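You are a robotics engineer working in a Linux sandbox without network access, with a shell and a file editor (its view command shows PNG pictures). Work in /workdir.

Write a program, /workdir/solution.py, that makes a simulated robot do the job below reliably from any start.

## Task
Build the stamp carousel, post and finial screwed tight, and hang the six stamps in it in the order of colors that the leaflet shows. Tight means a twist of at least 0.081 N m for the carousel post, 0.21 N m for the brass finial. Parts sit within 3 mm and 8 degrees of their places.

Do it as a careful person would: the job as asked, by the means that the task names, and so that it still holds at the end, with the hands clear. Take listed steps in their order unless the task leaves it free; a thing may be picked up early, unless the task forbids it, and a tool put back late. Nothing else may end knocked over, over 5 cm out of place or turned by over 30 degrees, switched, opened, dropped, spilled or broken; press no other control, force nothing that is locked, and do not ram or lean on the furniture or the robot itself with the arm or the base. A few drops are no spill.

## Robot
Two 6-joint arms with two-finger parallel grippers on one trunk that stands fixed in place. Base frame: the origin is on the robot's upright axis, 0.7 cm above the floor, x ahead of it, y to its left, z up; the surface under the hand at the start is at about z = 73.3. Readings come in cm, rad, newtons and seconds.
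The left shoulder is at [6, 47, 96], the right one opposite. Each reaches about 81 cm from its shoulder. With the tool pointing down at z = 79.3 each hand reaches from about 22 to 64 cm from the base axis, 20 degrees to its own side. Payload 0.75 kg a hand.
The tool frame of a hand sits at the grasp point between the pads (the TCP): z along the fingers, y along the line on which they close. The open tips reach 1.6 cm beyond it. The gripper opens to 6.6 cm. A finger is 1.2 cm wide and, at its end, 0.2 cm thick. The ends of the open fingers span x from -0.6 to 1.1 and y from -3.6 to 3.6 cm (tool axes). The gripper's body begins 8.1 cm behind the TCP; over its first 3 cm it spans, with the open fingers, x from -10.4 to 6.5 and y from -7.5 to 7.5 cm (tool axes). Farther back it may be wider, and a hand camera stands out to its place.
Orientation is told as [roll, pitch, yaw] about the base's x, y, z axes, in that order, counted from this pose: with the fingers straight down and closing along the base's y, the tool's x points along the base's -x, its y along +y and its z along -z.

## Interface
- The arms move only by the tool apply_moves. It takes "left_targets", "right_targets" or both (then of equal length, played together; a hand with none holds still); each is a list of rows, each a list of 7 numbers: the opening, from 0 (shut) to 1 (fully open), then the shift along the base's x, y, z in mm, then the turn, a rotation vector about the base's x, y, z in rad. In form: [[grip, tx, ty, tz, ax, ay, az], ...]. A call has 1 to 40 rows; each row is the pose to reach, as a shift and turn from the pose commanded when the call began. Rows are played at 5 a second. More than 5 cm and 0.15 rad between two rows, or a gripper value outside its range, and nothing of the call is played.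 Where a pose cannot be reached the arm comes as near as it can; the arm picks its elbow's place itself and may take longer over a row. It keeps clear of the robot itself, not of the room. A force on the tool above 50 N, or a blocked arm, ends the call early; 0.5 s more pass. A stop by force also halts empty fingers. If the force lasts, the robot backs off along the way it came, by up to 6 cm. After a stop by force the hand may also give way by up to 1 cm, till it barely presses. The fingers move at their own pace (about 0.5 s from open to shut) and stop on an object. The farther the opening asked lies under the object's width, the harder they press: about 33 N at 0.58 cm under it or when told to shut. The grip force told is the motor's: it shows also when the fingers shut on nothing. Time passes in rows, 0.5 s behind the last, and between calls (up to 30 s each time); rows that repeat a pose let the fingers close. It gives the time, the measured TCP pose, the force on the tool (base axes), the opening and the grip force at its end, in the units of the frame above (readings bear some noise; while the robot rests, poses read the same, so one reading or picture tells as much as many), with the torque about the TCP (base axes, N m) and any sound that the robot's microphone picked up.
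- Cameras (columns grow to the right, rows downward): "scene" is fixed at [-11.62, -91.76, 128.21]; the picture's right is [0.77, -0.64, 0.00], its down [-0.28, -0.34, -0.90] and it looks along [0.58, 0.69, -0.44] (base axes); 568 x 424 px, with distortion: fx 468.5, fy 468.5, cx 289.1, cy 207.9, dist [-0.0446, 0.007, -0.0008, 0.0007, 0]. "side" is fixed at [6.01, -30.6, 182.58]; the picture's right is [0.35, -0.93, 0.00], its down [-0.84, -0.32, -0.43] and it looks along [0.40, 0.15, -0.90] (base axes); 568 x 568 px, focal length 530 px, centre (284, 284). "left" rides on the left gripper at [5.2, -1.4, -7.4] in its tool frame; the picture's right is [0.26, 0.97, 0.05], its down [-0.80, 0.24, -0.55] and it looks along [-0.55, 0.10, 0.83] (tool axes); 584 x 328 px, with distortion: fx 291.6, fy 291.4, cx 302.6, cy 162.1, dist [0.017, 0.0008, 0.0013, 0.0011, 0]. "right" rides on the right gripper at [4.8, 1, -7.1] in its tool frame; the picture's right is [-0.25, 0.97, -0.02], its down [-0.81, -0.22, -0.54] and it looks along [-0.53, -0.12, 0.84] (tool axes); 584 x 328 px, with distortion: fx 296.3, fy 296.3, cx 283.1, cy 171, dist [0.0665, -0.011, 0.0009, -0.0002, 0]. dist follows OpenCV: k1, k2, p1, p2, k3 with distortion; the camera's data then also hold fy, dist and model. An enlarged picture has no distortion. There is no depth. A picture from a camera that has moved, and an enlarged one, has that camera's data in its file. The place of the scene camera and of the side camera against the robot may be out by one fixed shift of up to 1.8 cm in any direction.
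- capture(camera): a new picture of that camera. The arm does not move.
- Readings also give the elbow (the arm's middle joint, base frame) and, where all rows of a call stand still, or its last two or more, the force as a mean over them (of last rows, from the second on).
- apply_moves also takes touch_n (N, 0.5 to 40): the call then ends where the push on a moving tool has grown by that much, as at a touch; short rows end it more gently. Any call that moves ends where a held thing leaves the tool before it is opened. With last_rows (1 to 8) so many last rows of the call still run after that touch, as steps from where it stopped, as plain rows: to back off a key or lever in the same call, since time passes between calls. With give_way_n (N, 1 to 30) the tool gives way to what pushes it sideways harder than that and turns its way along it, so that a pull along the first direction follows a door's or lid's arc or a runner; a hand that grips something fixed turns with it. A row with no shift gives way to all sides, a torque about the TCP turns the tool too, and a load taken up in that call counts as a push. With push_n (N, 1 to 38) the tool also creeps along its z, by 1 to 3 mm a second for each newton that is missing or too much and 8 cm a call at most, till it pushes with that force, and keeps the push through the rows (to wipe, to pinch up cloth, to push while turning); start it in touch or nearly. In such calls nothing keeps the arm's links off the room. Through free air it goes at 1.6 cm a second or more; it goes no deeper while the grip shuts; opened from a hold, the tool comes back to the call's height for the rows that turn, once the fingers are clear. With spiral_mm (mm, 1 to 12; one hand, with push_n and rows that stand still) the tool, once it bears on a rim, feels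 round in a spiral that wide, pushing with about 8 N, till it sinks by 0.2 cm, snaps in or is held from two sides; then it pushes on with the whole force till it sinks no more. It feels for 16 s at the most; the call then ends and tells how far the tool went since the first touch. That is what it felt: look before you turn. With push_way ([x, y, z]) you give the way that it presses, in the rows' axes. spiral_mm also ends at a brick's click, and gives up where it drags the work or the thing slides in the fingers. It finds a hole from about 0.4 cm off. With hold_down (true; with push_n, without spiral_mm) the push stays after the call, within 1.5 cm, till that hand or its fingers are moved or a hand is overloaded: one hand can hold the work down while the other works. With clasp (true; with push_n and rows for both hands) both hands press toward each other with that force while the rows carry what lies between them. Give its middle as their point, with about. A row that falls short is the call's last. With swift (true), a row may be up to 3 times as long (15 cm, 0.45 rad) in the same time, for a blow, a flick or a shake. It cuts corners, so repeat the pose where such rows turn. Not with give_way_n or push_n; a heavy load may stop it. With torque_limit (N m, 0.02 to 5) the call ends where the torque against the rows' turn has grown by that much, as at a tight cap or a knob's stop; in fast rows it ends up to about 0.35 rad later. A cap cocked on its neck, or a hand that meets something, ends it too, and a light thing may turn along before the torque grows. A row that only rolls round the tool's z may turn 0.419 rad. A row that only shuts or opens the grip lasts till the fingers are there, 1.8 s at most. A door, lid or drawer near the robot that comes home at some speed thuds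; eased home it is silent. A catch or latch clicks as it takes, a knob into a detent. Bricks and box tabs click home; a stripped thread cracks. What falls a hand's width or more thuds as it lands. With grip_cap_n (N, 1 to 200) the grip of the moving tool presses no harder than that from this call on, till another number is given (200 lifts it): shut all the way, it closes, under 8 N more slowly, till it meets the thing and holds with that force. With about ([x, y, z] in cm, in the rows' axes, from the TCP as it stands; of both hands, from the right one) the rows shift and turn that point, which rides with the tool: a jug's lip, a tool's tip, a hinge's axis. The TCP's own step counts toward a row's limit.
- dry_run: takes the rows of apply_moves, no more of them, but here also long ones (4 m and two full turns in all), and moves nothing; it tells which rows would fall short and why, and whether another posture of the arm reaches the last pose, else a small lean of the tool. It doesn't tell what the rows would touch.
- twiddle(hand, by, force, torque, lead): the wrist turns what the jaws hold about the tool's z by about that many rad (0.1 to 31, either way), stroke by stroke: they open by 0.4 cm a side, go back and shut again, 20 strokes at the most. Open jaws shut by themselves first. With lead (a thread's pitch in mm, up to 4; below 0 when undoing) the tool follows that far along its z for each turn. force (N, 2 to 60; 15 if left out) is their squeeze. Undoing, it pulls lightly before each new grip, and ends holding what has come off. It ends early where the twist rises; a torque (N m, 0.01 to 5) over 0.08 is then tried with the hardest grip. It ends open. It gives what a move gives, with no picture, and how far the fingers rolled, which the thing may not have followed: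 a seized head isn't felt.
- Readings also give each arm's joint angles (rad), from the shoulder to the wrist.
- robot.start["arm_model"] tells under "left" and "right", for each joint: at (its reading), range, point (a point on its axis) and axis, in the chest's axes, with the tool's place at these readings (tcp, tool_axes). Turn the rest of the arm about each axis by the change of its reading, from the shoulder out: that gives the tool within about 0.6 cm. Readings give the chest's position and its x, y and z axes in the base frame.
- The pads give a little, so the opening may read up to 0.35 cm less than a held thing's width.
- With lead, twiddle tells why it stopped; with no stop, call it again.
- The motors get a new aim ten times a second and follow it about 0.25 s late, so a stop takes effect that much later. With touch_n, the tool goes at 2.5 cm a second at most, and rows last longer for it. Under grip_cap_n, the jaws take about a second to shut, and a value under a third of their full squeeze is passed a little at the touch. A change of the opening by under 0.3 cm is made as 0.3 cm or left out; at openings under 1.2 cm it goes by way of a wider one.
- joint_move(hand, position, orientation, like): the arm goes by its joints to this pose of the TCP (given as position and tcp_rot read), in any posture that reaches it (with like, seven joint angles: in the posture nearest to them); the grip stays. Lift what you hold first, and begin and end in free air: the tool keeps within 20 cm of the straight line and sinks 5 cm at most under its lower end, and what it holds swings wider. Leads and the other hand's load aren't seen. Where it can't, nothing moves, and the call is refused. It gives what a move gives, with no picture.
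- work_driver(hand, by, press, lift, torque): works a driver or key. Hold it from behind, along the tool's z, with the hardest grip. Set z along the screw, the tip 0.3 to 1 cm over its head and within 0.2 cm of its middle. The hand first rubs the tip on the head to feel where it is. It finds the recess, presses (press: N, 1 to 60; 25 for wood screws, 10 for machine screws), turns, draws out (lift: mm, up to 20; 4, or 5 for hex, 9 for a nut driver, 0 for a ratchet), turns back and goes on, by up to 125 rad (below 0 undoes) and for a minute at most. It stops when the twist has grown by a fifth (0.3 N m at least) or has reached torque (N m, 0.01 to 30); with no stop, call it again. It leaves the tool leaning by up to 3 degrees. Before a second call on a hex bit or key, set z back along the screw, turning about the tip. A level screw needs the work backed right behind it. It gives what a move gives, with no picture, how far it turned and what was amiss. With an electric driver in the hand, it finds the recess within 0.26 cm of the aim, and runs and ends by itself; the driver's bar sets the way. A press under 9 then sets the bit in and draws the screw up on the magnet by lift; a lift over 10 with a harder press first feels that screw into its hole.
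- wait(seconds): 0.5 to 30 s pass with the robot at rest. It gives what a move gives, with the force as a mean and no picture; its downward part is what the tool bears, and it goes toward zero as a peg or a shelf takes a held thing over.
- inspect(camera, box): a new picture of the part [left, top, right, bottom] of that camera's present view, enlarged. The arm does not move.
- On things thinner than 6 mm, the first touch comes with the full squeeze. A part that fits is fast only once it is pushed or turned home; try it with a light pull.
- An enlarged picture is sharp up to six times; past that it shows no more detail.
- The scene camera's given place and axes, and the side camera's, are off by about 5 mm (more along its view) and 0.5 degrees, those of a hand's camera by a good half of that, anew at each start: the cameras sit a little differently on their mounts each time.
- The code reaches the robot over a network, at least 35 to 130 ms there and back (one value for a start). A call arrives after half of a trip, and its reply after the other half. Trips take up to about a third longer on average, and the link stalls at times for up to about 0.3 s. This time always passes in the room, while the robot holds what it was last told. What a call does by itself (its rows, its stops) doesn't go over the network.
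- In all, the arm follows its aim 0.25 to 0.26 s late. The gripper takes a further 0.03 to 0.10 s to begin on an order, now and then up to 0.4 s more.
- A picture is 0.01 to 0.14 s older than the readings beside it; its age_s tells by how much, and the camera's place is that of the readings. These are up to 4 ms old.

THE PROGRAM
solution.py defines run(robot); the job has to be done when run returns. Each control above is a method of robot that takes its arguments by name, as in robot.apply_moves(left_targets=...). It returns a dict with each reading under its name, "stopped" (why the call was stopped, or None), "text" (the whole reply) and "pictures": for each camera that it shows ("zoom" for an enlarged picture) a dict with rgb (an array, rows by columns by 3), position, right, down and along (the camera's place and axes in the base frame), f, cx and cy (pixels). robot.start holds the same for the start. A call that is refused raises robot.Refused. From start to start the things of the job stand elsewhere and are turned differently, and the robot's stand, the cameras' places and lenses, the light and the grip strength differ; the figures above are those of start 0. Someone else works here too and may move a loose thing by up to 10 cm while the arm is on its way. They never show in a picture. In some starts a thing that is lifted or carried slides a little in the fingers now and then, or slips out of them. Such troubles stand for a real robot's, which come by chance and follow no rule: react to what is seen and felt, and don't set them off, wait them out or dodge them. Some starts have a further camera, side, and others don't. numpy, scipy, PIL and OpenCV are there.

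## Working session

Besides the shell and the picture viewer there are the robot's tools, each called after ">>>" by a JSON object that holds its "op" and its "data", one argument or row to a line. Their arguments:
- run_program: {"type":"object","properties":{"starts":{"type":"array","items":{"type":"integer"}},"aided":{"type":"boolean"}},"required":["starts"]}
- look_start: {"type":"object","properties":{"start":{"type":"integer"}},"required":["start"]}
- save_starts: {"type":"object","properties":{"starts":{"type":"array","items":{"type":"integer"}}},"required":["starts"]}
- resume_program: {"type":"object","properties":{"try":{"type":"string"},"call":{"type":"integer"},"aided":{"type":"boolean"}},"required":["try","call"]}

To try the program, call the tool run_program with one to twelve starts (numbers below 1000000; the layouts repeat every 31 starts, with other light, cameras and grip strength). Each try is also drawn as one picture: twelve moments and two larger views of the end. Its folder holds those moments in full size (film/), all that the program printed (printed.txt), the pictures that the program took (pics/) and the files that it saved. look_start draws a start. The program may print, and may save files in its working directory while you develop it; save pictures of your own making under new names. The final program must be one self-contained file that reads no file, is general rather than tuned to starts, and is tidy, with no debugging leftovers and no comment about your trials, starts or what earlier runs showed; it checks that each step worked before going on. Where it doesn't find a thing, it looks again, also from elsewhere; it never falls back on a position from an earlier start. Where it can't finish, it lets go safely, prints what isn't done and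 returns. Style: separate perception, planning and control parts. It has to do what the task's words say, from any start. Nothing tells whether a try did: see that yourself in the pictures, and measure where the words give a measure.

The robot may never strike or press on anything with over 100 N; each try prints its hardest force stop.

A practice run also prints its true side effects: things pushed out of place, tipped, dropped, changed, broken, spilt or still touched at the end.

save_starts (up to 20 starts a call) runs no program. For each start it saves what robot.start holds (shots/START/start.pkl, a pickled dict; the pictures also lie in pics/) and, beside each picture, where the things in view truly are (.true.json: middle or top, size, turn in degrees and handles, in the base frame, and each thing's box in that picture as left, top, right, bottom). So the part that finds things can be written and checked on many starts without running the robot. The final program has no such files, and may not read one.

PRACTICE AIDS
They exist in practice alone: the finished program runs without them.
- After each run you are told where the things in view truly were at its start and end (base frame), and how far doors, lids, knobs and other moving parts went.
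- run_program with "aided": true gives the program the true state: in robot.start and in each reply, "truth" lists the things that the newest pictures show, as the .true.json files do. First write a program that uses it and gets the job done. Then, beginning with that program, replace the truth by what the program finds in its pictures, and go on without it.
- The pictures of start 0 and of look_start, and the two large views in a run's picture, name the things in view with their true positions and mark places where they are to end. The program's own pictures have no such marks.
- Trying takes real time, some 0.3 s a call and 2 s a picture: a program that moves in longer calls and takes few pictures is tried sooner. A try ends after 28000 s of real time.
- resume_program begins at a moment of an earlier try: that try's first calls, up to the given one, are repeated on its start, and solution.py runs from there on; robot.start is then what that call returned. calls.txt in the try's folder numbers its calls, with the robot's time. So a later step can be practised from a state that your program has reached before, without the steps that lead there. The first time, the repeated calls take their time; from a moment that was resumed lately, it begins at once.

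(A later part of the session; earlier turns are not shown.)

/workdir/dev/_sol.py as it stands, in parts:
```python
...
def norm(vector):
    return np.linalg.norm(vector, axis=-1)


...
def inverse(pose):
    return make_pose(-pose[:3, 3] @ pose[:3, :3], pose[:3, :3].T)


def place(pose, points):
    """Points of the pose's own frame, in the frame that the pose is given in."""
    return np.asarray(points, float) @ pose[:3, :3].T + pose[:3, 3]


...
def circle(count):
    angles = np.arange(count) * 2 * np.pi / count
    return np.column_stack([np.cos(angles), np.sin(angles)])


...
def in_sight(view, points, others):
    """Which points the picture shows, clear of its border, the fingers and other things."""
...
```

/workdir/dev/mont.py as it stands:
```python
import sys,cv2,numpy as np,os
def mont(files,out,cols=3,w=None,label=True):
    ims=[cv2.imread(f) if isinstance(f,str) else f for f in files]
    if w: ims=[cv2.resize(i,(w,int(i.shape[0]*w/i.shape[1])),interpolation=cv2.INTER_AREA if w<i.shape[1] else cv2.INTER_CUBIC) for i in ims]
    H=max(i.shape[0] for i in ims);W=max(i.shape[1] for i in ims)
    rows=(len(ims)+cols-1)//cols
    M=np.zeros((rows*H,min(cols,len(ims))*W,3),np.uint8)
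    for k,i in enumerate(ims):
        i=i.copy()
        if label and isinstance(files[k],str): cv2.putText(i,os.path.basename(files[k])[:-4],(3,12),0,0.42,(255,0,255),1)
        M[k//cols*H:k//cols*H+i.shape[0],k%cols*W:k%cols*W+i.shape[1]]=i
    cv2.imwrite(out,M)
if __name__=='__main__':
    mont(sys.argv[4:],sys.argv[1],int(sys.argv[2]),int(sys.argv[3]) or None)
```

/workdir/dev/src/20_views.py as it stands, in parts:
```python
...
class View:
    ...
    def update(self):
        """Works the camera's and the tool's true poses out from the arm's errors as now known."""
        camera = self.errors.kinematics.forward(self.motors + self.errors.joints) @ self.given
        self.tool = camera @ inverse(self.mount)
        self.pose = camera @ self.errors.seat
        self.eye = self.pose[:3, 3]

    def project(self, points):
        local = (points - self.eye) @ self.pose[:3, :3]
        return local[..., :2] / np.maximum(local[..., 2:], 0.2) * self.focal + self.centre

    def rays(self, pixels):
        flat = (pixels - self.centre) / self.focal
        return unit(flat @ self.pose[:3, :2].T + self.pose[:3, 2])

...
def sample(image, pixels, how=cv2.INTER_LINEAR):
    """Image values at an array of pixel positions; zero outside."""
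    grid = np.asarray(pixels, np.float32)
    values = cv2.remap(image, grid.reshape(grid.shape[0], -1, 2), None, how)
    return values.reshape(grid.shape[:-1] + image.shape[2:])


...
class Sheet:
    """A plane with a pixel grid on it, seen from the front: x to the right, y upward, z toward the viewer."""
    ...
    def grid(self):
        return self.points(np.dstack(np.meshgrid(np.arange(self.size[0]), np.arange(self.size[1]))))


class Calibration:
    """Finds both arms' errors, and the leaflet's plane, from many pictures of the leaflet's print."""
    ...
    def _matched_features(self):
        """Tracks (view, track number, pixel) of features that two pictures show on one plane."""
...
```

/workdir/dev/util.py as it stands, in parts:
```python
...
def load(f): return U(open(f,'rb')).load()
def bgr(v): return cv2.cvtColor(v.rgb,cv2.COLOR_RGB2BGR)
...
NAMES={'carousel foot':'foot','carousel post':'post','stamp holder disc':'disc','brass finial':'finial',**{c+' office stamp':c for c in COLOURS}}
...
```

>>> {"op": "run_program", "data": {
  "starts": [0,1,2,5,9,11,13,14,21,26,28,30],
  "aided": true
}}

```text
start 0: the program ran to its end; ended at 144 s after 79 calls; force stops 0; side effects: none; picture: runs/019_start0/film.png
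truly, at the start (base frame, cm): carousel foot middle [41.5, -10.5, 74.8], turned -56.0 degrees; stamp holder disc middle [53.7, -54.1, 74.7], turned -151.0 degrees; red office stamp middle [44.6, 0.2, 74.4], turned 147.0 degrees; yellow office stamp middle [51.4, 17.4, 74.4], turned 93.0 degrees; green office stamp middle [54.3, 22.9, 76.6], turned -153.0 degrees; blue office stamp middle [53.2, 29.7, 76.6], turned 101.0 degrees; white office stamp middle [41.7, 15.1, 77.2], turned 178.0 degrees; black office stamp middle [31.6, 7.0, 77.2], turned 109.0 degrees; carousel post middle [37.3, -43.5, 80.2], turned -133.0 degrees; brass finial middle [28.4, -44.3, 74.2], turned 45.0 degrees; stamp board middle [36.3, 14.6, 73.6], turned -79.0 degrees; carousel leaflet middle [65.5, -14.5, 86.5], turned -87.0 degrees; carousel board middle [46.8, -51.5, 74.0], turned -94.0 degrees
truly, at the end (base frame, cm): carousel foot middle [41.5, -10.5, 74.8], turned -56.0 degrees; stamp holder disc middle [53.7, -54.1, 74.7], turned -151.0 degrees; red office stamp middle [44.6, 0.2, 74.4], turned 147.0 degrees; yellow office stamp middle [51.4, 17.4, 74.4], turned 93.0 degrees; green office stamp middle [54.3, 22.9, 76.6], turned -153.0 degrees; blue office stamp middle [53.2, 29.7, 76.6], turned 101.0 degrees; white office stamp middle [41.7, 15.1, 77.2], turned 178.0 degrees; black office stamp middle [31.6, 7.0, 77.2], turned 109.0 degrees; carousel post middle [37.3, -43.5, 80.2], turned -133.0 degrees; brass finial middle [28.4, -44.3, 74.2], turned 45.0 degrees; carousel board middle [46.8, -51.5, 74.0], turned -94.0 degrees

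start 1: the program ran to its end; ended at 164 s after 81 calls; force stops 0; side effects: none; picture: runs/019_start1/film.png
truly, at the start (base frame, cm): carousel foot middle [45.9, -0.9, 75.8], turned 128.0 degrees; stamp holder disc middle [62.9, -37.3, 75.7], turned 1.0 degrees; red office stamp middle [50.8, 31.6, 78.3], turned -109.0 degrees; yellow office stamp middle [42.1, 30.3, 78.3], turned 105.0 degrees; green office stamp middle [29.2, 38.0, 77.7], turned 162.0 degrees; blue office stamp middle [45.8, 37.7, 78.3], turned -136.0 degrees; white office stamp middle [32.3, 20.9, 77.7], turned -140.0 degrees; black office stamp middle [51.4, 18.7, 77.7], turned -131.0 degrees; carousel post middle [41.4, -24.6, 81.4], turned 139.0 degrees; brass finial middle [38.1, -25.3, 75.8], turned 16.0 degrees; stamp board middle [48.1, 31.7, 74.5], turned -84.0 degrees; carousel board middle [51.5, -32.7, 75.0], turned -86.0 degrees; carousel leaflet middle [73.9, 6.6, 87.5], turned -84.0 degrees
truly, at the end (base frame, cm): carousel foot middle [45.9, -0.9, 75.8], turned 128.0 degrees; stamp holder disc middle [62.9, -37.3, 75.7], turned 1.0 degrees; red office stamp middle [50.8, 31.6, 78.3], turned -109.0 degrees; yellow office stamp middle [42.1, 30.3, 78.3], turned 105.0 degrees; green office stamp middle [29.2, 38.0, 77.7], turned 162.0 degrees; blue office stamp middle [45.8, 37.7, 78.3], turned -136.0 degrees; white office stamp middle [32.3, 20.9, 77.7], turned -140.0 degrees; black office stamp middle [51.4, 18.7, 77.7], turned -131.0 degrees; carousel post middle [41.4, -24.6, 81.4], turned 139.0 degrees; brass finial middle [38.1, -25.3, 75.8], turned 16.0 degrees; carousel board middle [51.5, -32.7, 75.0], turned -86.0 degrees; stamp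 board middle [48.1, 31.7, 74.5], turned -84.0 degrees

start 2: the program ran to its end; ended at 142 s after 79 calls; force stops 0; side effects: none; picture: runs/019_start2/film.png
truly, at the start (base frame, cm): carousel foot middle [45.2, -9.0, 75.2], turned -59.0 degrees; stamp holder disc middle [54.8, -46.7, 75.1], turned 25.0 degrees; red office stamp middle [59.3, 23.6, 77.6], turned -28.0 degrees; yellow office stamp middle [35.7, 15.8, 74.9], turned -101.0 degrees; green office stamp middle [54.4, 24.8, 77.6], turned 67.0 degrees; blue office stamp middle [55.8, 11.0, 77.6], turned -28.0 degrees; white office stamp middle [52.3, 34.8, 77.0], turned 143.0 degrees; black office stamp middle [33.0, 13.6, 77.0], turned 13.0 degrees; carousel post middle [36.5, -37.3, 80.4], turned 108.0 degrees; brass finial middle [58.8, -34.8, 74.7], turned -19.0 degrees; stamp board middle [50.1, 18.0, 74.0], turned -88.0 degrees
truly, at the end (base frame, cm): carousel foot middle [45.2, -9.0, 75.2], turned -59.0 degrees; stamp holder disc middle [54.8, -46.7, 75.1], turned 25.0 degrees; red office stamp middle [59.3, 23.6, 77.6], turned -28.0 degrees; yellow office stamp middle [35.7, 15.8, 74.9], turned -101.0 degrees; green office stamp middle [54.4, 24.8, 77.6], turned 67.0 degrees; blue office stamp middle [55.8, 11.0, 77.6], turned -28.0 degrees; white office stamp middle [52.3, 34.8, 77.0], turned 143.0 degrees; black office stamp middle [33.0, 13.6, 77.0], turned 13.0 degrees; carousel post middle [36.5, -37.3, 80.4], turned 108.0 degrees; brass finial middle [58.8, -34.8, 74.7], turned -19.0 degrees; carousel board middle [42.5, -44.1, 74.5], turned -83.0 degrees

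start 5: the program ran to its end; ended at 143 s after 79 calls; force stops 0; side effects: none; picture: runs/019_start5/film.png
truly, at the start (base frame, cm): carousel foot middle [47.0, -15.5, 76.4], turned 84.0 degrees; stamp holder disc middle [55.7, -47.9, 76.2], turned 174.0 degrees; red office stamp middle [56.0, 7.5, 78.2], turned -15.0 degrees; yellow office stamp middle [32.9, 8.4, 78.8], turned -173.0 degrees; green office stamp middle [45.7, 9.6, 78.8], turned 113.0 degrees; blue office stamp middle [28.1, 22.4, 76.0], turned -83.0 degrees; white office stamp middle [44.7, 15.0, 78.8], turned -136.0 degrees; black office stamp middle [41.4, -2.6, 76.0], turned -8.0 degrees; carousel post middle [39.0, -37.0, 82.0], turned 51.0 degrees; brass finial middle [43.0, -35.1, 76.4], turned -43.0 degrees; stamp board middle [42.8, 12.7, 75.1], turned -91.0 degrees; carousel board middle [47.6, -44.5, 75.5], turned -84.0 degrees
truly, at the end (base frame, cm): carousel foot middle [47.0, -15.5, 76.4], turned 84.0 degrees; stamp holder disc middle [55.7, -47.9, 76.2], turned 174.0 degrees; red office stamp middle [56.0, 7.5, 78.2], turned -15.0 degrees; yellow office stamp middle [32.9, 8.4, 78.8], turned -173.0 degrees; green office stamp middle [45.7, 9.6, 78.8], turned 113.0 degrees; blue office stamp middle [28.1, 22.4, 76.0], turned -83.0 degrees; white office stamp middle [44.7, 15.0, 78.8], turned -136.0 degrees; black office stamp middle [41.4, -2.6, 76.0], turned -8.0 degrees; carousel post middle [39.0, -37.0, 82.0], turned 51.0 degrees; brass finial middle [43.0, -35.1, 76.4], turned -43.0 degrees; carousel board middle [47.6, -44.5, 75.5], turned -84.0 degrees

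start 9: the program ran to its end; ended at 143 s after 79 calls; force stops 0; side effects: none; picture: runs/019_start9/film.png
truly, at the start (base frame, cm): carousel foot middle [39.7, -8.8, 76.1], turned -50.0 degrees; stamp holder disc middle [51.0, -30.7, 75.8], turned 33.0 degrees; white office stamp middle [42.4, 11.6, 78.0], turned -162.0 degrees; yellow office stamp middle [53.4, 14.5, 78.6], turned 19.0 degrees; green office stamp middle [34.2, 13.1, 78.0], turned -145.0 degrees; blue office stamp middle [37.7, 21.6, 78.0], turned 118.0 degrees; red office stamp middle [69.1, 27.9, 75.7], turned 136.0 degrees; black office stamp middle [60.3, 25.5, 78.6], turned 113.0 degrees; carousel post middle [38.1, -35.4, 81.9], turned 62.0 degrees; brass finial middle [48.1, -48.1, 76.1], turned 104.0 degrees
truly, at the end (base frame, cm): carousel foot middle [39.7, -8.8, 76.1], turned -50.0 degrees; stamp holder disc middle [51.0, -30.7, 75.8], turned 33.0 degrees; white office stamp middle [42.4, 11.6, 78.0], turned -162.0 degrees; yellow office stamp middle [53.4, 14.5, 78.6], turned 19.0 degrees; green office stamp middle [34.2, 13.1, 78.0], turned -145.0 degrees; blue office stamp middle [37.7, 21.6, 78.0], turned 118.0 degrees; red office stamp middle [69.1, 27.9, 75.7], turned 136.0 degrees; black office stamp middle [60.3, 25.5, 78.6], turned 113.0 degrees; carousel post middle [38.1, -35.4, 81.9], turned 62.0 degrees; brass finial middle [48.1, -48.1, 76.1], turned 104.0 degrees; carousel board middle [43.2, -45.7, 75.2], turned -96.0 degrees

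start 11: the program ran to its end; ended at 143 s after 79 calls; force stops 0; side effects: none; picture: runs/019_start11/film.png
truly, at the start (base frame, cm): carousel foot middle [52.4, -10.7, 75.3], turned 10.0 degrees; stamp holder disc middle [58.9, -28.1, 75.1], turned 19.0 degrees; red office stamp middle [47.2, 36.5, 77.0], turned -25.0 degrees; yellow office stamp middle [33.6, 13.9, 77.0], turned 124.0 degrees; green office stamp middle [63.3, 15.7, 77.0], turned 73.0 degrees; blue office stamp middle [42.5, 6.2, 74.9], turned 11.0 degrees; white office stamp middle [62.7, 32.5, 77.0], turned 178.0 degrees; black office stamp middle [32.9, 25.6, 77.0], turned 61.0 degrees; carousel post middle [47.4, -26.7, 80.4], turned -142.0 degrees; brass finial middle [45.1, -52.0, 74.7], turned 77.0 degrees; stamp board middle [48.3, 22.3, 74.1], turned -86.0 degrees; carousel board middle [55.3, -35.4, 74.5], turned -81.0 degrees
truly, at the end (base frame, cm): carousel foot middle [52.4, -10.7, 75.3], turned 10.0 degrees; stamp holder disc middle [58.9, -28.1, 75.1], turned 19.0 degrees; red office stamp middle [47.2, 36.5, 77.0], turned -25.0 degrees; yellow office stamp middle [33.6, 13.9, 77.0], turned 124.0 degrees; green office stamp middle [63.3, 15.7, 77.0], turned 73.0 degrees; blue office stamp middle [42.5, 6.2, 74.9], turned 11.0 degrees; white office stamp middle [62.7, 32.5, 77.0], turned 178.0 degrees; black office stamp middle [32.9, 25.6, 77.0], turned 61.0 degrees; carousel post middle [47.4, -26.7, 80.4], turned -142.0 degrees; brass finial middle [45.1, -52.0, 74.7], turned 77.0 degrees; carousel board middle [55.3, -35.4, 74.5], turned -81.0 degrees; stamp board middle [48.3, 22.3, 74.1], turned -86.0 degrees

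start 13: the program ran to its end; ended at 141 s after 79 calls; force stops 0; side effects: none; picture: runs/019_start13/film.png
truly, at the start (base frame, cm): carousel foot middle [51.8, -6.4, 76.4], turned 20.0 degrees; stamp holder disc middle [55.0, -34.2, 76.2], turned -84.0 degrees; red office stamp middle [34.1, 27.7, 78.1], turned -74.0 degrees; yellow office stamp middle [58.8, 16.3, 78.7], turned 84.0 degrees; green office stamp middle [33.2, 18.7, 78.1], turned -82.0 degrees; blue office stamp middle [53.9, 28.6, 78.7], turned -121.0 degrees; white office stamp middle [34.8, 5.2, 78.1], turned -57.0 degrees; black office stamp middle [61.4, 32.1, 78.1], turned -9.0 degrees; carousel post middle [35.2, -34.9, 81.5], turned -180.0 degrees; brass finial middle [39.1, -49.4, 76.4], turned 122.0 degrees; stamp board middle [51.3, 17.0, 75.2], turned -94.0 degrees
truly, at the end (base frame, cm): carousel foot middle [51.8, -6.4, 76.4], turned 20.0 degrees; stamp holder disc middle [55.0, -34.2, 76.2], turned -84.0 degrees; red office stamp middle [34.1, 27.7, 78.1], turned -74.0 degrees; yellow office stamp middle [58.8, 16.3, 78.7], turned 84.0 degrees; green office stamp middle [33.2, 18.7, 78.1], turned -82.0 degrees; blue office stamp middle [53.9, 28.6, 78.7], turned -121.0 degrees; white office stamp middle [34.8, 5.2, 78.1], turned -57.0 degrees; black office stamp middle [61.4, 32.1, 78.1], turned -9.0 degrees; carousel post middle [35.2, -34.9, 81.5], turned -180.0 degrees; brass finial middle [39.1, -49.4, 76.4], turned 122.0 degrees; carousel board middle [45.8, -40.5, 75.6], turned -76.0 degrees

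start 14: the program ran to its end; ended at 146 s after 79 calls; force stops 0; side effects: none; picture: runs/019_start14/film.png
truly, at the start (base frame, cm): carousel foot middle [43.9, -3.1, 75.5], turned 140.0 degrees; stamp holder disc middle [50.5, -51.8, 75.3], turned -122.0 degrees; red office stamp middle [53.9, 10.3, 77.4], turned 173.0 degrees; yellow office stamp middle [31.2, 36.1, 77.4], turned 75.0 degrees; green office stamp middle [52.2, 38.7, 78.0], turned 14.0 degrees; blue office stamp middle [31.5, 24.8, 77.4], turned -82.0 degrees; white office stamp middle [59.3, 30.8, 78.0], turned -116.0 degrees; black office stamp middle [44.8, 12.0, 77.4], turned 3.0 degrees; carousel post middle [36.2, -30.6, 81.2], turned -138.0 degrees; brass finial middle [39.0, -26.1, 75.2], turned 173.0 degrees; stamp board middle [48.8, 30.0, 74.1], turned -101.0 degrees; carousel board middle [44.6, -39.8, 74.6], turned -83.0 degrees; carousel leaflet middle [75.7, -4.4, 87.1], turned -88.0 degrees
truly, at the end (base frame, cm): carousel foot middle [43.9, -3.1, 75.5], turned 140.0 degrees; stamp holder disc middle [50.5, -51.8, 75.3], turned -122.0 degrees; red office stamp middle [53.9, 10.3, 77.4], turned 173.0 degrees; yellow office stamp middle [31.2, 36.1, 77.4], turned 75.0 degrees; green office stamp middle [52.2, 38.7, 78.0], turned 14.0 degrees; blue office stamp middle [31.5, 24.8, 77.4], turned -82.0 degrees; white office stamp middle [59.3, 30.8, 78.0], turned -116.0 degrees; black office stamp middle [44.8, 12.0, 77.4], turned 3.0 degrees; carousel post middle [36.2, -30.6, 81.2], turned -138.0 degrees; brass finial middle [39.0, -26.1, 75.2], turned 173.0 degrees; carousel board middle [44.6, -39.8, 74.6], turned -83.0 degrees; stamp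 board middle [48.8, 30.0, 74.1], turned -101.0 degrees

start 21: the program ran to its end; ended at 132 s after 79 calls; force stops 0; side effects: none; picture: runs/019_start21/film.png
truly, at the start (base frame, cm): carousel foot middle [45.5, -6.7, 75.1], turned 129.0 degrees; stamp holder disc middle [33.2, -42.6, 74.9], turned -74.0 degrees; red office stamp middle [30.1, 33.8, 74.7], turned -133.0 degrees; yellow office stamp middle [31.5, 13.0, 76.9], turned 105.0 degrees; green office stamp middle [48.8, 10.7, 76.9], turned 80.0 degrees; blue office stamp middle [48.7, 31.3, 77.4], turned -122.0 degrees; white office stamp middle [36.7, 13.4, 74.7], turned 122.0 degrees; black office stamp middle [37.3, 28.5, 77.4], turned -13.0 degrees; carousel post middle [39.8, -25.3, 80.4], turned -3.0 degrees; brass finial middle [44.8, -28.9, 75.1], turned -77.0 degrees; carousel board middle [43.1, -36.1, 74.3], turned -110.0 degrees; stamp board middle [44.4, 27.4, 73.8], turned -101.0 degrees; carousel leaflet middle [71.8, -15.1, 86.8], turned -96.0 degrees
truly, at the end (base frame, cm): carousel foot middle [45.5, -6.7, 75.1], turned 129.0 degrees; stamp holder disc middle [33.2, -42.6, 74.9], turned -74.0 degrees; red office stamp middle [30.1, 33.8, 74.7], turned -133.0 degrees; yellow office stamp middle [31.5, 13.0, 76.9], turned 105.0 degrees; green office stamp middle [48.8, 10.7, 76.9], turned 80.0 degrees; blue office stamp middle [48.7, 31.3, 77.4], turned -122.0 degrees; white office stamp middle [36.7, 13.4, 74.7], turned 122.0 degrees; black office stamp middle [37.3, 28.5, 77.4], turned -13.0 degrees; carousel post middle [39.8, -25.3, 80.4], turned -3.0 degrees; brass finial middle [44.8, -28.9, 75.1], turned -77.0 degrees; carousel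 board middle [43.1, -36.1, 74.3], turned -110.0 degrees; stamp board middle [44.4, 27.4, 73.8], turned -101.0 degrees

start 26: the program ran to its end; ended at 139 s after 79 calls; force stops 0; side effects: none; picture: runs/019_start26/film.png
truly, at the start (base frame, cm): carousel foot middle [51.8, -23.3, 74.9], turned 119.0 degrees; stamp holder disc middle [59.9, -59.5, 74.8], turned -146.0 degrees; red office stamp middle [36.7, 7.8, 77.2], turned 120.0 degrees; yellow office stamp middle [47.7, 4.9, 77.2], turned -103.0 degrees; green office stamp middle [55.9, 24.2, 76.7], turned -94.0 degrees; blue office stamp middle [43.2, 22.4, 77.2], turned -170.0 degrees; white office stamp middle [27.1, 23.9, 76.7], turned 95.0 degrees; black office stamp middle [52.5, 4.9, 77.2], turned 153.0 degrees; carousel post middle [42.6, -43.5, 80.2], turned -27.0 degrees; brass finial middle [32.3, -42.6, 74.3], turned 80.0 degrees; stamp board middle [43.0, 15.2, 73.7], turned -86.0 degrees; carousel leaflet middle [74.6, -17.2, 86.6], turned -87.0 degrees; carousel board middle [49.9, -50.1, 74.1], turned -91.0 degrees
truly, at the end (base frame, cm): carousel foot middle [51.8, -23.3, 74.9], turned 119.0 degrees; stamp holder disc middle [59.9, -59.5, 74.8], turned -146.0 degrees; red office stamp middle [36.7, 7.8, 77.2], turned 120.0 degrees; yellow office stamp middle [47.7, 4.9, 77.2], turned -103.0 degrees; green office stamp middle [55.9, 24.2, 76.7], turned -94.0 degrees; blue office stamp middle [43.2, 22.4, 77.2], turned -170.0 degrees; white office stamp middle [27.1, 23.9, 76.7], turned 95.0 degrees; black office stamp middle [52.5, 4.9, 77.2], turned 153.0 degrees; carousel post middle [42.6, -43.5, 80.2], turned -27.0 degrees; brass finial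 middle [32.3, -42.6, 74.3], turned 80.0 degrees; carousel board middle [49.9, -50.1, 74.1], turned -91.0 degrees

start 28: the program ran to its end; ended at 147 s after 79 calls; force stops 0; side effects: none; picture: runs/019_start28/film.png
truly, at the start (base frame, cm): carousel foot middle [42.6, -6.9, 75.3], turned -163.0 degrees; stamp holder disc middle [46.2, -29.6, 75.1], turned -121.0 degrees; red office stamp middle [41.7, 40.9, 74.9], turned -175.0 degrees; yellow office stamp middle [40.1, 10.0, 77.2], turned -25.0 degrees; green office stamp middle [45.2, 31.6, 77.8], turned -42.0 degrees; blue office stamp middle [30.3, 28.4, 77.8], turned -2.0 degrees; white office stamp middle [58.0, 13.8, 77.2], turned 60.0 degrees; black office stamp middle [42.7, 14.9, 77.8], turned -168.0 degrees; carousel post middle [28.9, -33.1, 81.1], turned 22.0 degrees; brass finial middle [47.8, -46.8, 75.3], turned 125.0 degrees; stamp board middle [39.9, 24.7, 73.9], turned -96.0 degrees; carousel board middle [42.0, -37.6, 74.4], turned -69.0 degrees; carousel leaflet middle [71.8, -6.7, 86.9], turned -89.0 degrees
truly, at the end (base frame, cm): carousel foot middle [42.6, -6.9, 75.3], turned -163.0 degrees; stamp holder disc middle [46.2, -29.6, 75.1], turned -121.0 degrees; red office stamp middle [41.7, 40.9, 74.9], turned -175.0 degrees; yellow office stamp middle [40.1, 10.0, 77.2], turned -25.0 degrees; green office stamp middle [45.2, 31.6, 77.8], turned -42.0 degrees; blue office stamp middle [30.3, 28.4, 77.8], turned -2.0 degrees; white office stamp middle [58.0, 13.8, 77.2], turned 60.0 degrees; black office stamp middle [42.7, 14.9, 77.8], turned -168.0 degrees; carousel post middle [28.9, -33.1, 81.1], turned 22.0 degrees; brass finial middle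 [47.8, -46.8, 75.3], turned 125.0 degrees; carousel board middle [42.0, -37.6, 74.4], turned -69.0 degrees; stamp board middle [39.9, 24.7, 73.9], turned -96.0 degrees

start 30: the program ran to its end; ended at 143 s after 79 calls; force stops 0; side effects: none; picture: runs/019_start30/film.png
truly, at the start (base frame, cm): carousel foot middle [52.2, 1.2, 75.7], turned 111.0 degrees; stamp holder disc middle [49.7, -36.7, 75.6], turned 24.0 degrees; white office stamp middle [36.4, 15.0, 77.5], turned -12.0 degrees; yellow office stamp middle [47.4, 13.0, 75.4], turned 25.0 degrees; green office stamp middle [37.5, 27.2, 77.5], turned -93.0 degrees; blue office stamp middle [67.7, 25.8, 77.5], turned -52.0 degrees; red office stamp middle [51.6, 27.0, 78.0], turned -5.0 degrees; black office stamp middle [56.3, 41.1, 77.5], turned 152.0 degrees; carousel post middle [39.8, -20.8, 80.9], turned 94.0 degrees; brass finial middle [44.8, -22.3, 75.7], turned 128.0 degrees; carousel board middle [47.8, -29.9, 74.9], turned -87.0 degrees; stamp board middle [53.6, 27.2, 74.5], turned -100.0 degrees
truly, at the end (base frame, cm): carousel foot middle [52.2, 1.2, 75.7], turned 111.0 degrees; stamp holder disc middle [49.7, -36.7, 75.6], turned 24.0 degrees; white office stamp middle [36.4, 15.0, 77.5], turned -12.0 degrees; yellow office stamp middle [47.4, 13.0, 75.4], turned 25.0 degrees; green office stamp middle [37.5, 27.2, 77.5], turned -93.0 degrees; blue office stamp middle [67.7, 25.8, 77.5], turned -52.0 degrees; red office stamp middle [51.6, 27.0, 78.0], turned -5.0 degrees; black office stamp middle [56.3, 41.1, 77.5], turned 152.0 degrees; carousel post middle [39.8, -20.8, 80.9], turned 94.0 degrees; brass finial middle [44.8, -22.3, 75.7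], turned 128.0 degrees; carousel board middle [47.8, -29.9, 74.9], turned -87.0 degrees; stamp board middle [53.6, 27.2, 74.5], turned -100.0 degrees
```

```bash
cd /workdir; for d in runs/019*; do echo $d $(grep -v '] go ' $d/log.txt | cut -c1-250); done
```

```text
runs/019_start0 [12] spot [61.51 -0.03 86.47] [79] cal 0.47521639546971695 [ 61.65 -10.04 84.54] 59.948095598672495 6.249461578 [65.5, -14.5, 86.5]
runs/019_start1 [12] spot [70.79 10.98 82.17] [81] cal 0.15741473378846965 [70.38 9.32 85.62] 59.67368413878838 6.332132908 [73.9, 6.6, 87.5]
runs/019_start11 [12] spot [72.62 0.05 83.04] [79] cal 0.18682655020478067 [75.46 -1.33 85.35] 59.92292749040049 6.18346106 [79.1, -4.5, 87.1]
runs/019_start13 [12] spot [75.37 4.11 81.35] [79] cal 0.3231063178668264 [73.13 -1.51 87.11] 60.20352862138161 6.777656555000001 [76.1, -4.3, 88.1]
runs/019_start14 [12] spot [71.33 10.55 82.41] [79] cal 0.168130979708697 [72.36 -2.45 85.29] 59.676517717463454 6.106420881 [75.7, -4.4, 87.1]
runs/019_start2 [12] spot [71.01 3.85 83.81] [79] cal 0.1637354772649593 [ 71.55 -10.46 85.88] 60.252800858448445 6.237569421 [74.6, -11.6, 87.0]
runs/019_start21 [12] spot [69.3 -0.05 80.97] [79] cal 0.19869075835509165 [ 68.74 -14.22 85.97] 59.898583876291255 5.3431030790000005 [71.8, -15.1, 86.8]
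runs/019_start26 [12] spot [69.61 -3.94 81.1 ] [79] cal 0.18789318589237652 [ 70.66 -14.94 84.92] 60.12010271016903 5.680078215 [74.6, -17.2, 86.6]
runs/019_start28 [12] spot [67.99 4.67 86.98] [79] cal 0.24757468317277184 [68.7 -5.21 86.09] 60.692796325590436 6.354390115 [71.8, -6.7, 86.9]
runs/019_start30 [12] spot [74.42 5.71 85.8 ] [79] cal 0.24552133679395585 [75.88 1.38 86.08] 60.22409709468798 5.889456472000001 [79.2, -0.5, 87.5]
runs/019_start5 [12] spot [65.68 -8.99 82.62] [79] cal 0.21176984661073656 [ 70. -16.41 87.21] 60.286075846621515 5.705946907 [73.2, -19.2, 88.0]
runs/019_start9 [12] spot [71.84 -4.17 80.13] [79] cal 0.20205643690469882 [ 71.71 -14.85 86.28] 60.03159882440134 5.9595042000000005 [74.4, -18.0, 87.7]
```

```bash
cd /workdir/dev; rm -rf ../runs/00[3-9]* ../runs/01[0-2]*/pics; cat >> util.py <<'E'
STARTS=[0,1,2,5,9,11,13,14,21,26,28,30]
def data(n): return load('/workdir/runs/019_start%d/data.pkl'%n)
LONG={v:k for k,v in NAMES.items()}
E
python3 - <<'E'
from util import *
c,S,T,A=data(0)
mont([bgr(v) for v in c.views],'../view/a.png',5,380)
ims=[]
for n in STARTS:
    c,S,T,A=data(n);ims+=[bgr(S[4]),bgr(S[12])]
mont(ims,'../view/b.png',4,490)
E
```

```text
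(no output)
```

View /workdir/view/a.png

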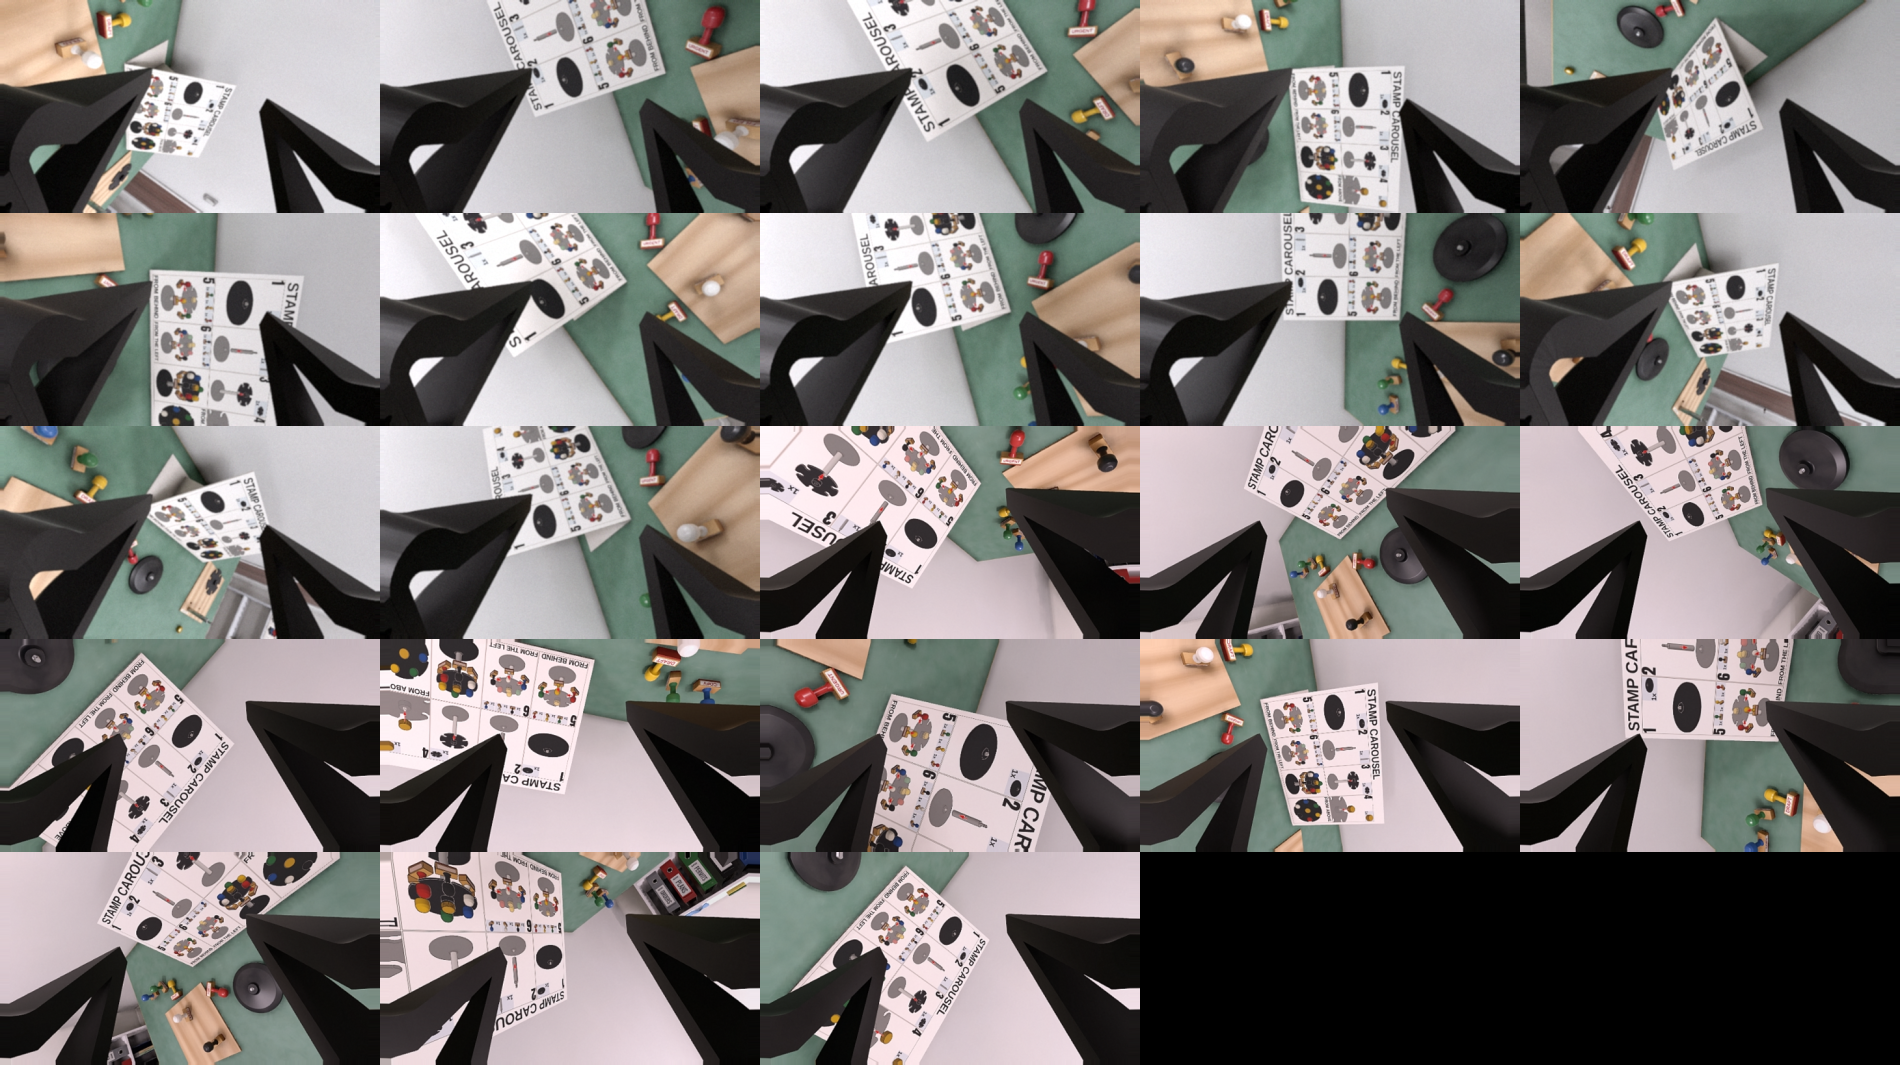

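View /workdir/view/b.png

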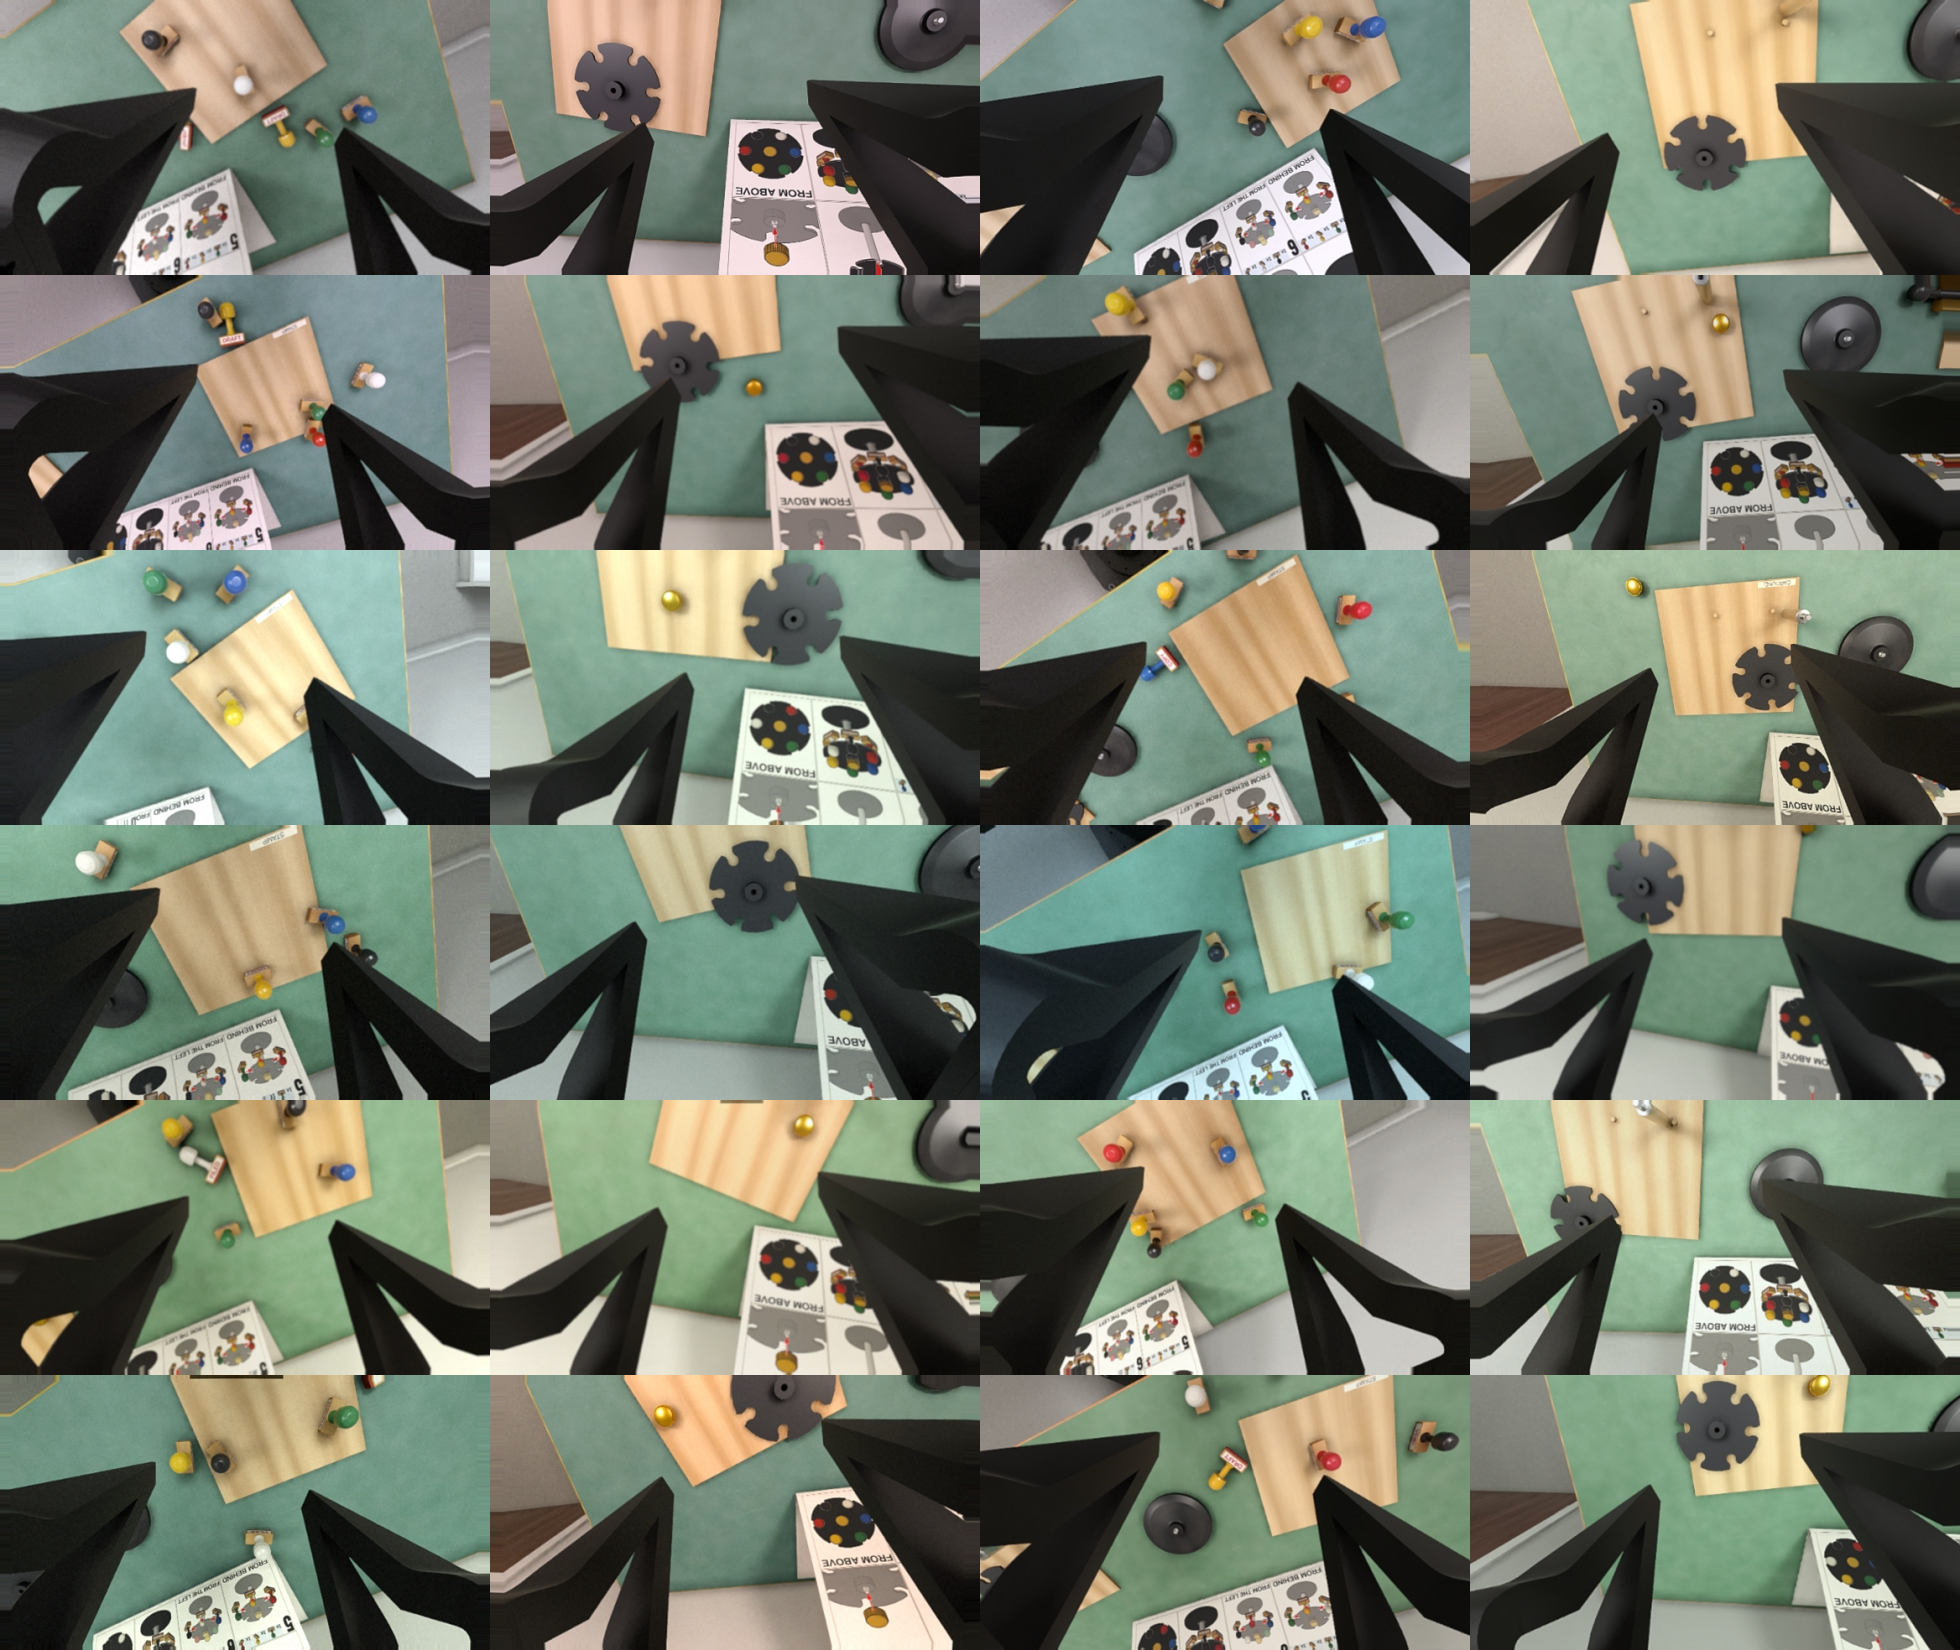

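```bash
cd /workdir/dev; cat > t5.py <<'E'
from util import *
ims=[]
for n in STARTS:
    c,S,T,A=data(n);t=T['carousel leaflet']
    sh=Sheet(c.point,c.normal,(60,42),8);g=sh.grid();F=[]
    for v in c.views:
        f=sample(v.rgb,v.project(g)).astype(np.float32);m=in_sight(v,g[::4,::4].reshape(-1,3),[]).reshape(g[::4,::4].shape[:2]);m=cv2.erode(cv2.resize(m.astype(np.uint8),f.shape[1::-1]),np.ones((5,5)))
        f[m==0]=np.nan;F.append(f)
    im=np.nan_to_num(np.nanmedian(F,0)).astype(np.uint8)[:,:,::-1].copy()
    for p in (place(inverse(sh.pose),c.marks)[:,:2]*[1,-1]*8+sh.size/2): cv2.circle(im,tuple(p.astype(int)),1,(255,0,255),-1)
    ims.append(im)
    for a in A: a.errors.values=np.zeros(12)
    for v in S: v.update()
    c2=Calibration(S,[]);vn,_,px=c2._matched_features()
    eyes=np.array([S[i].eye for i in vn]);rays=np.array([S[i].rays(p) for i,p in zip(vn,px)]);cr=np.cross(rays[::2],rays[1::2])
    d=np.sum(np.cross(eyes[1::2]-eyes[::2],rays[1::2])*cr,1)/norm(cr)**2;X=eyes[::2]+d[:,None]*rays[::2]
    print(n,len(X),np.median(X,0)-t['centre'],np.percentile(X,[10,90],axis=0).mean(0)-t['centre'],t['size'],t['foot_top_z'])
mont(ims,'../view/a.png',4,480)
E
python3 t5.py 2>&1 | grep -v -i 'warn\|nanmed'
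```

```text
Traceback (most recent call last):
  File "/workdir/dev/t5.py", line 14, in <module>
    c2=Calibration(S,[]);vn,_,px=c2._matched_features()
                                 ~~~~~~~~~~~~~~~~~~~~^^
  File "/workdir/dev/_sol.py", line 503, in _matched_features
    raise Trouble("the leaflet is not in the pictures")
_sol.Trouble: the leaflet is not in the pictures
```

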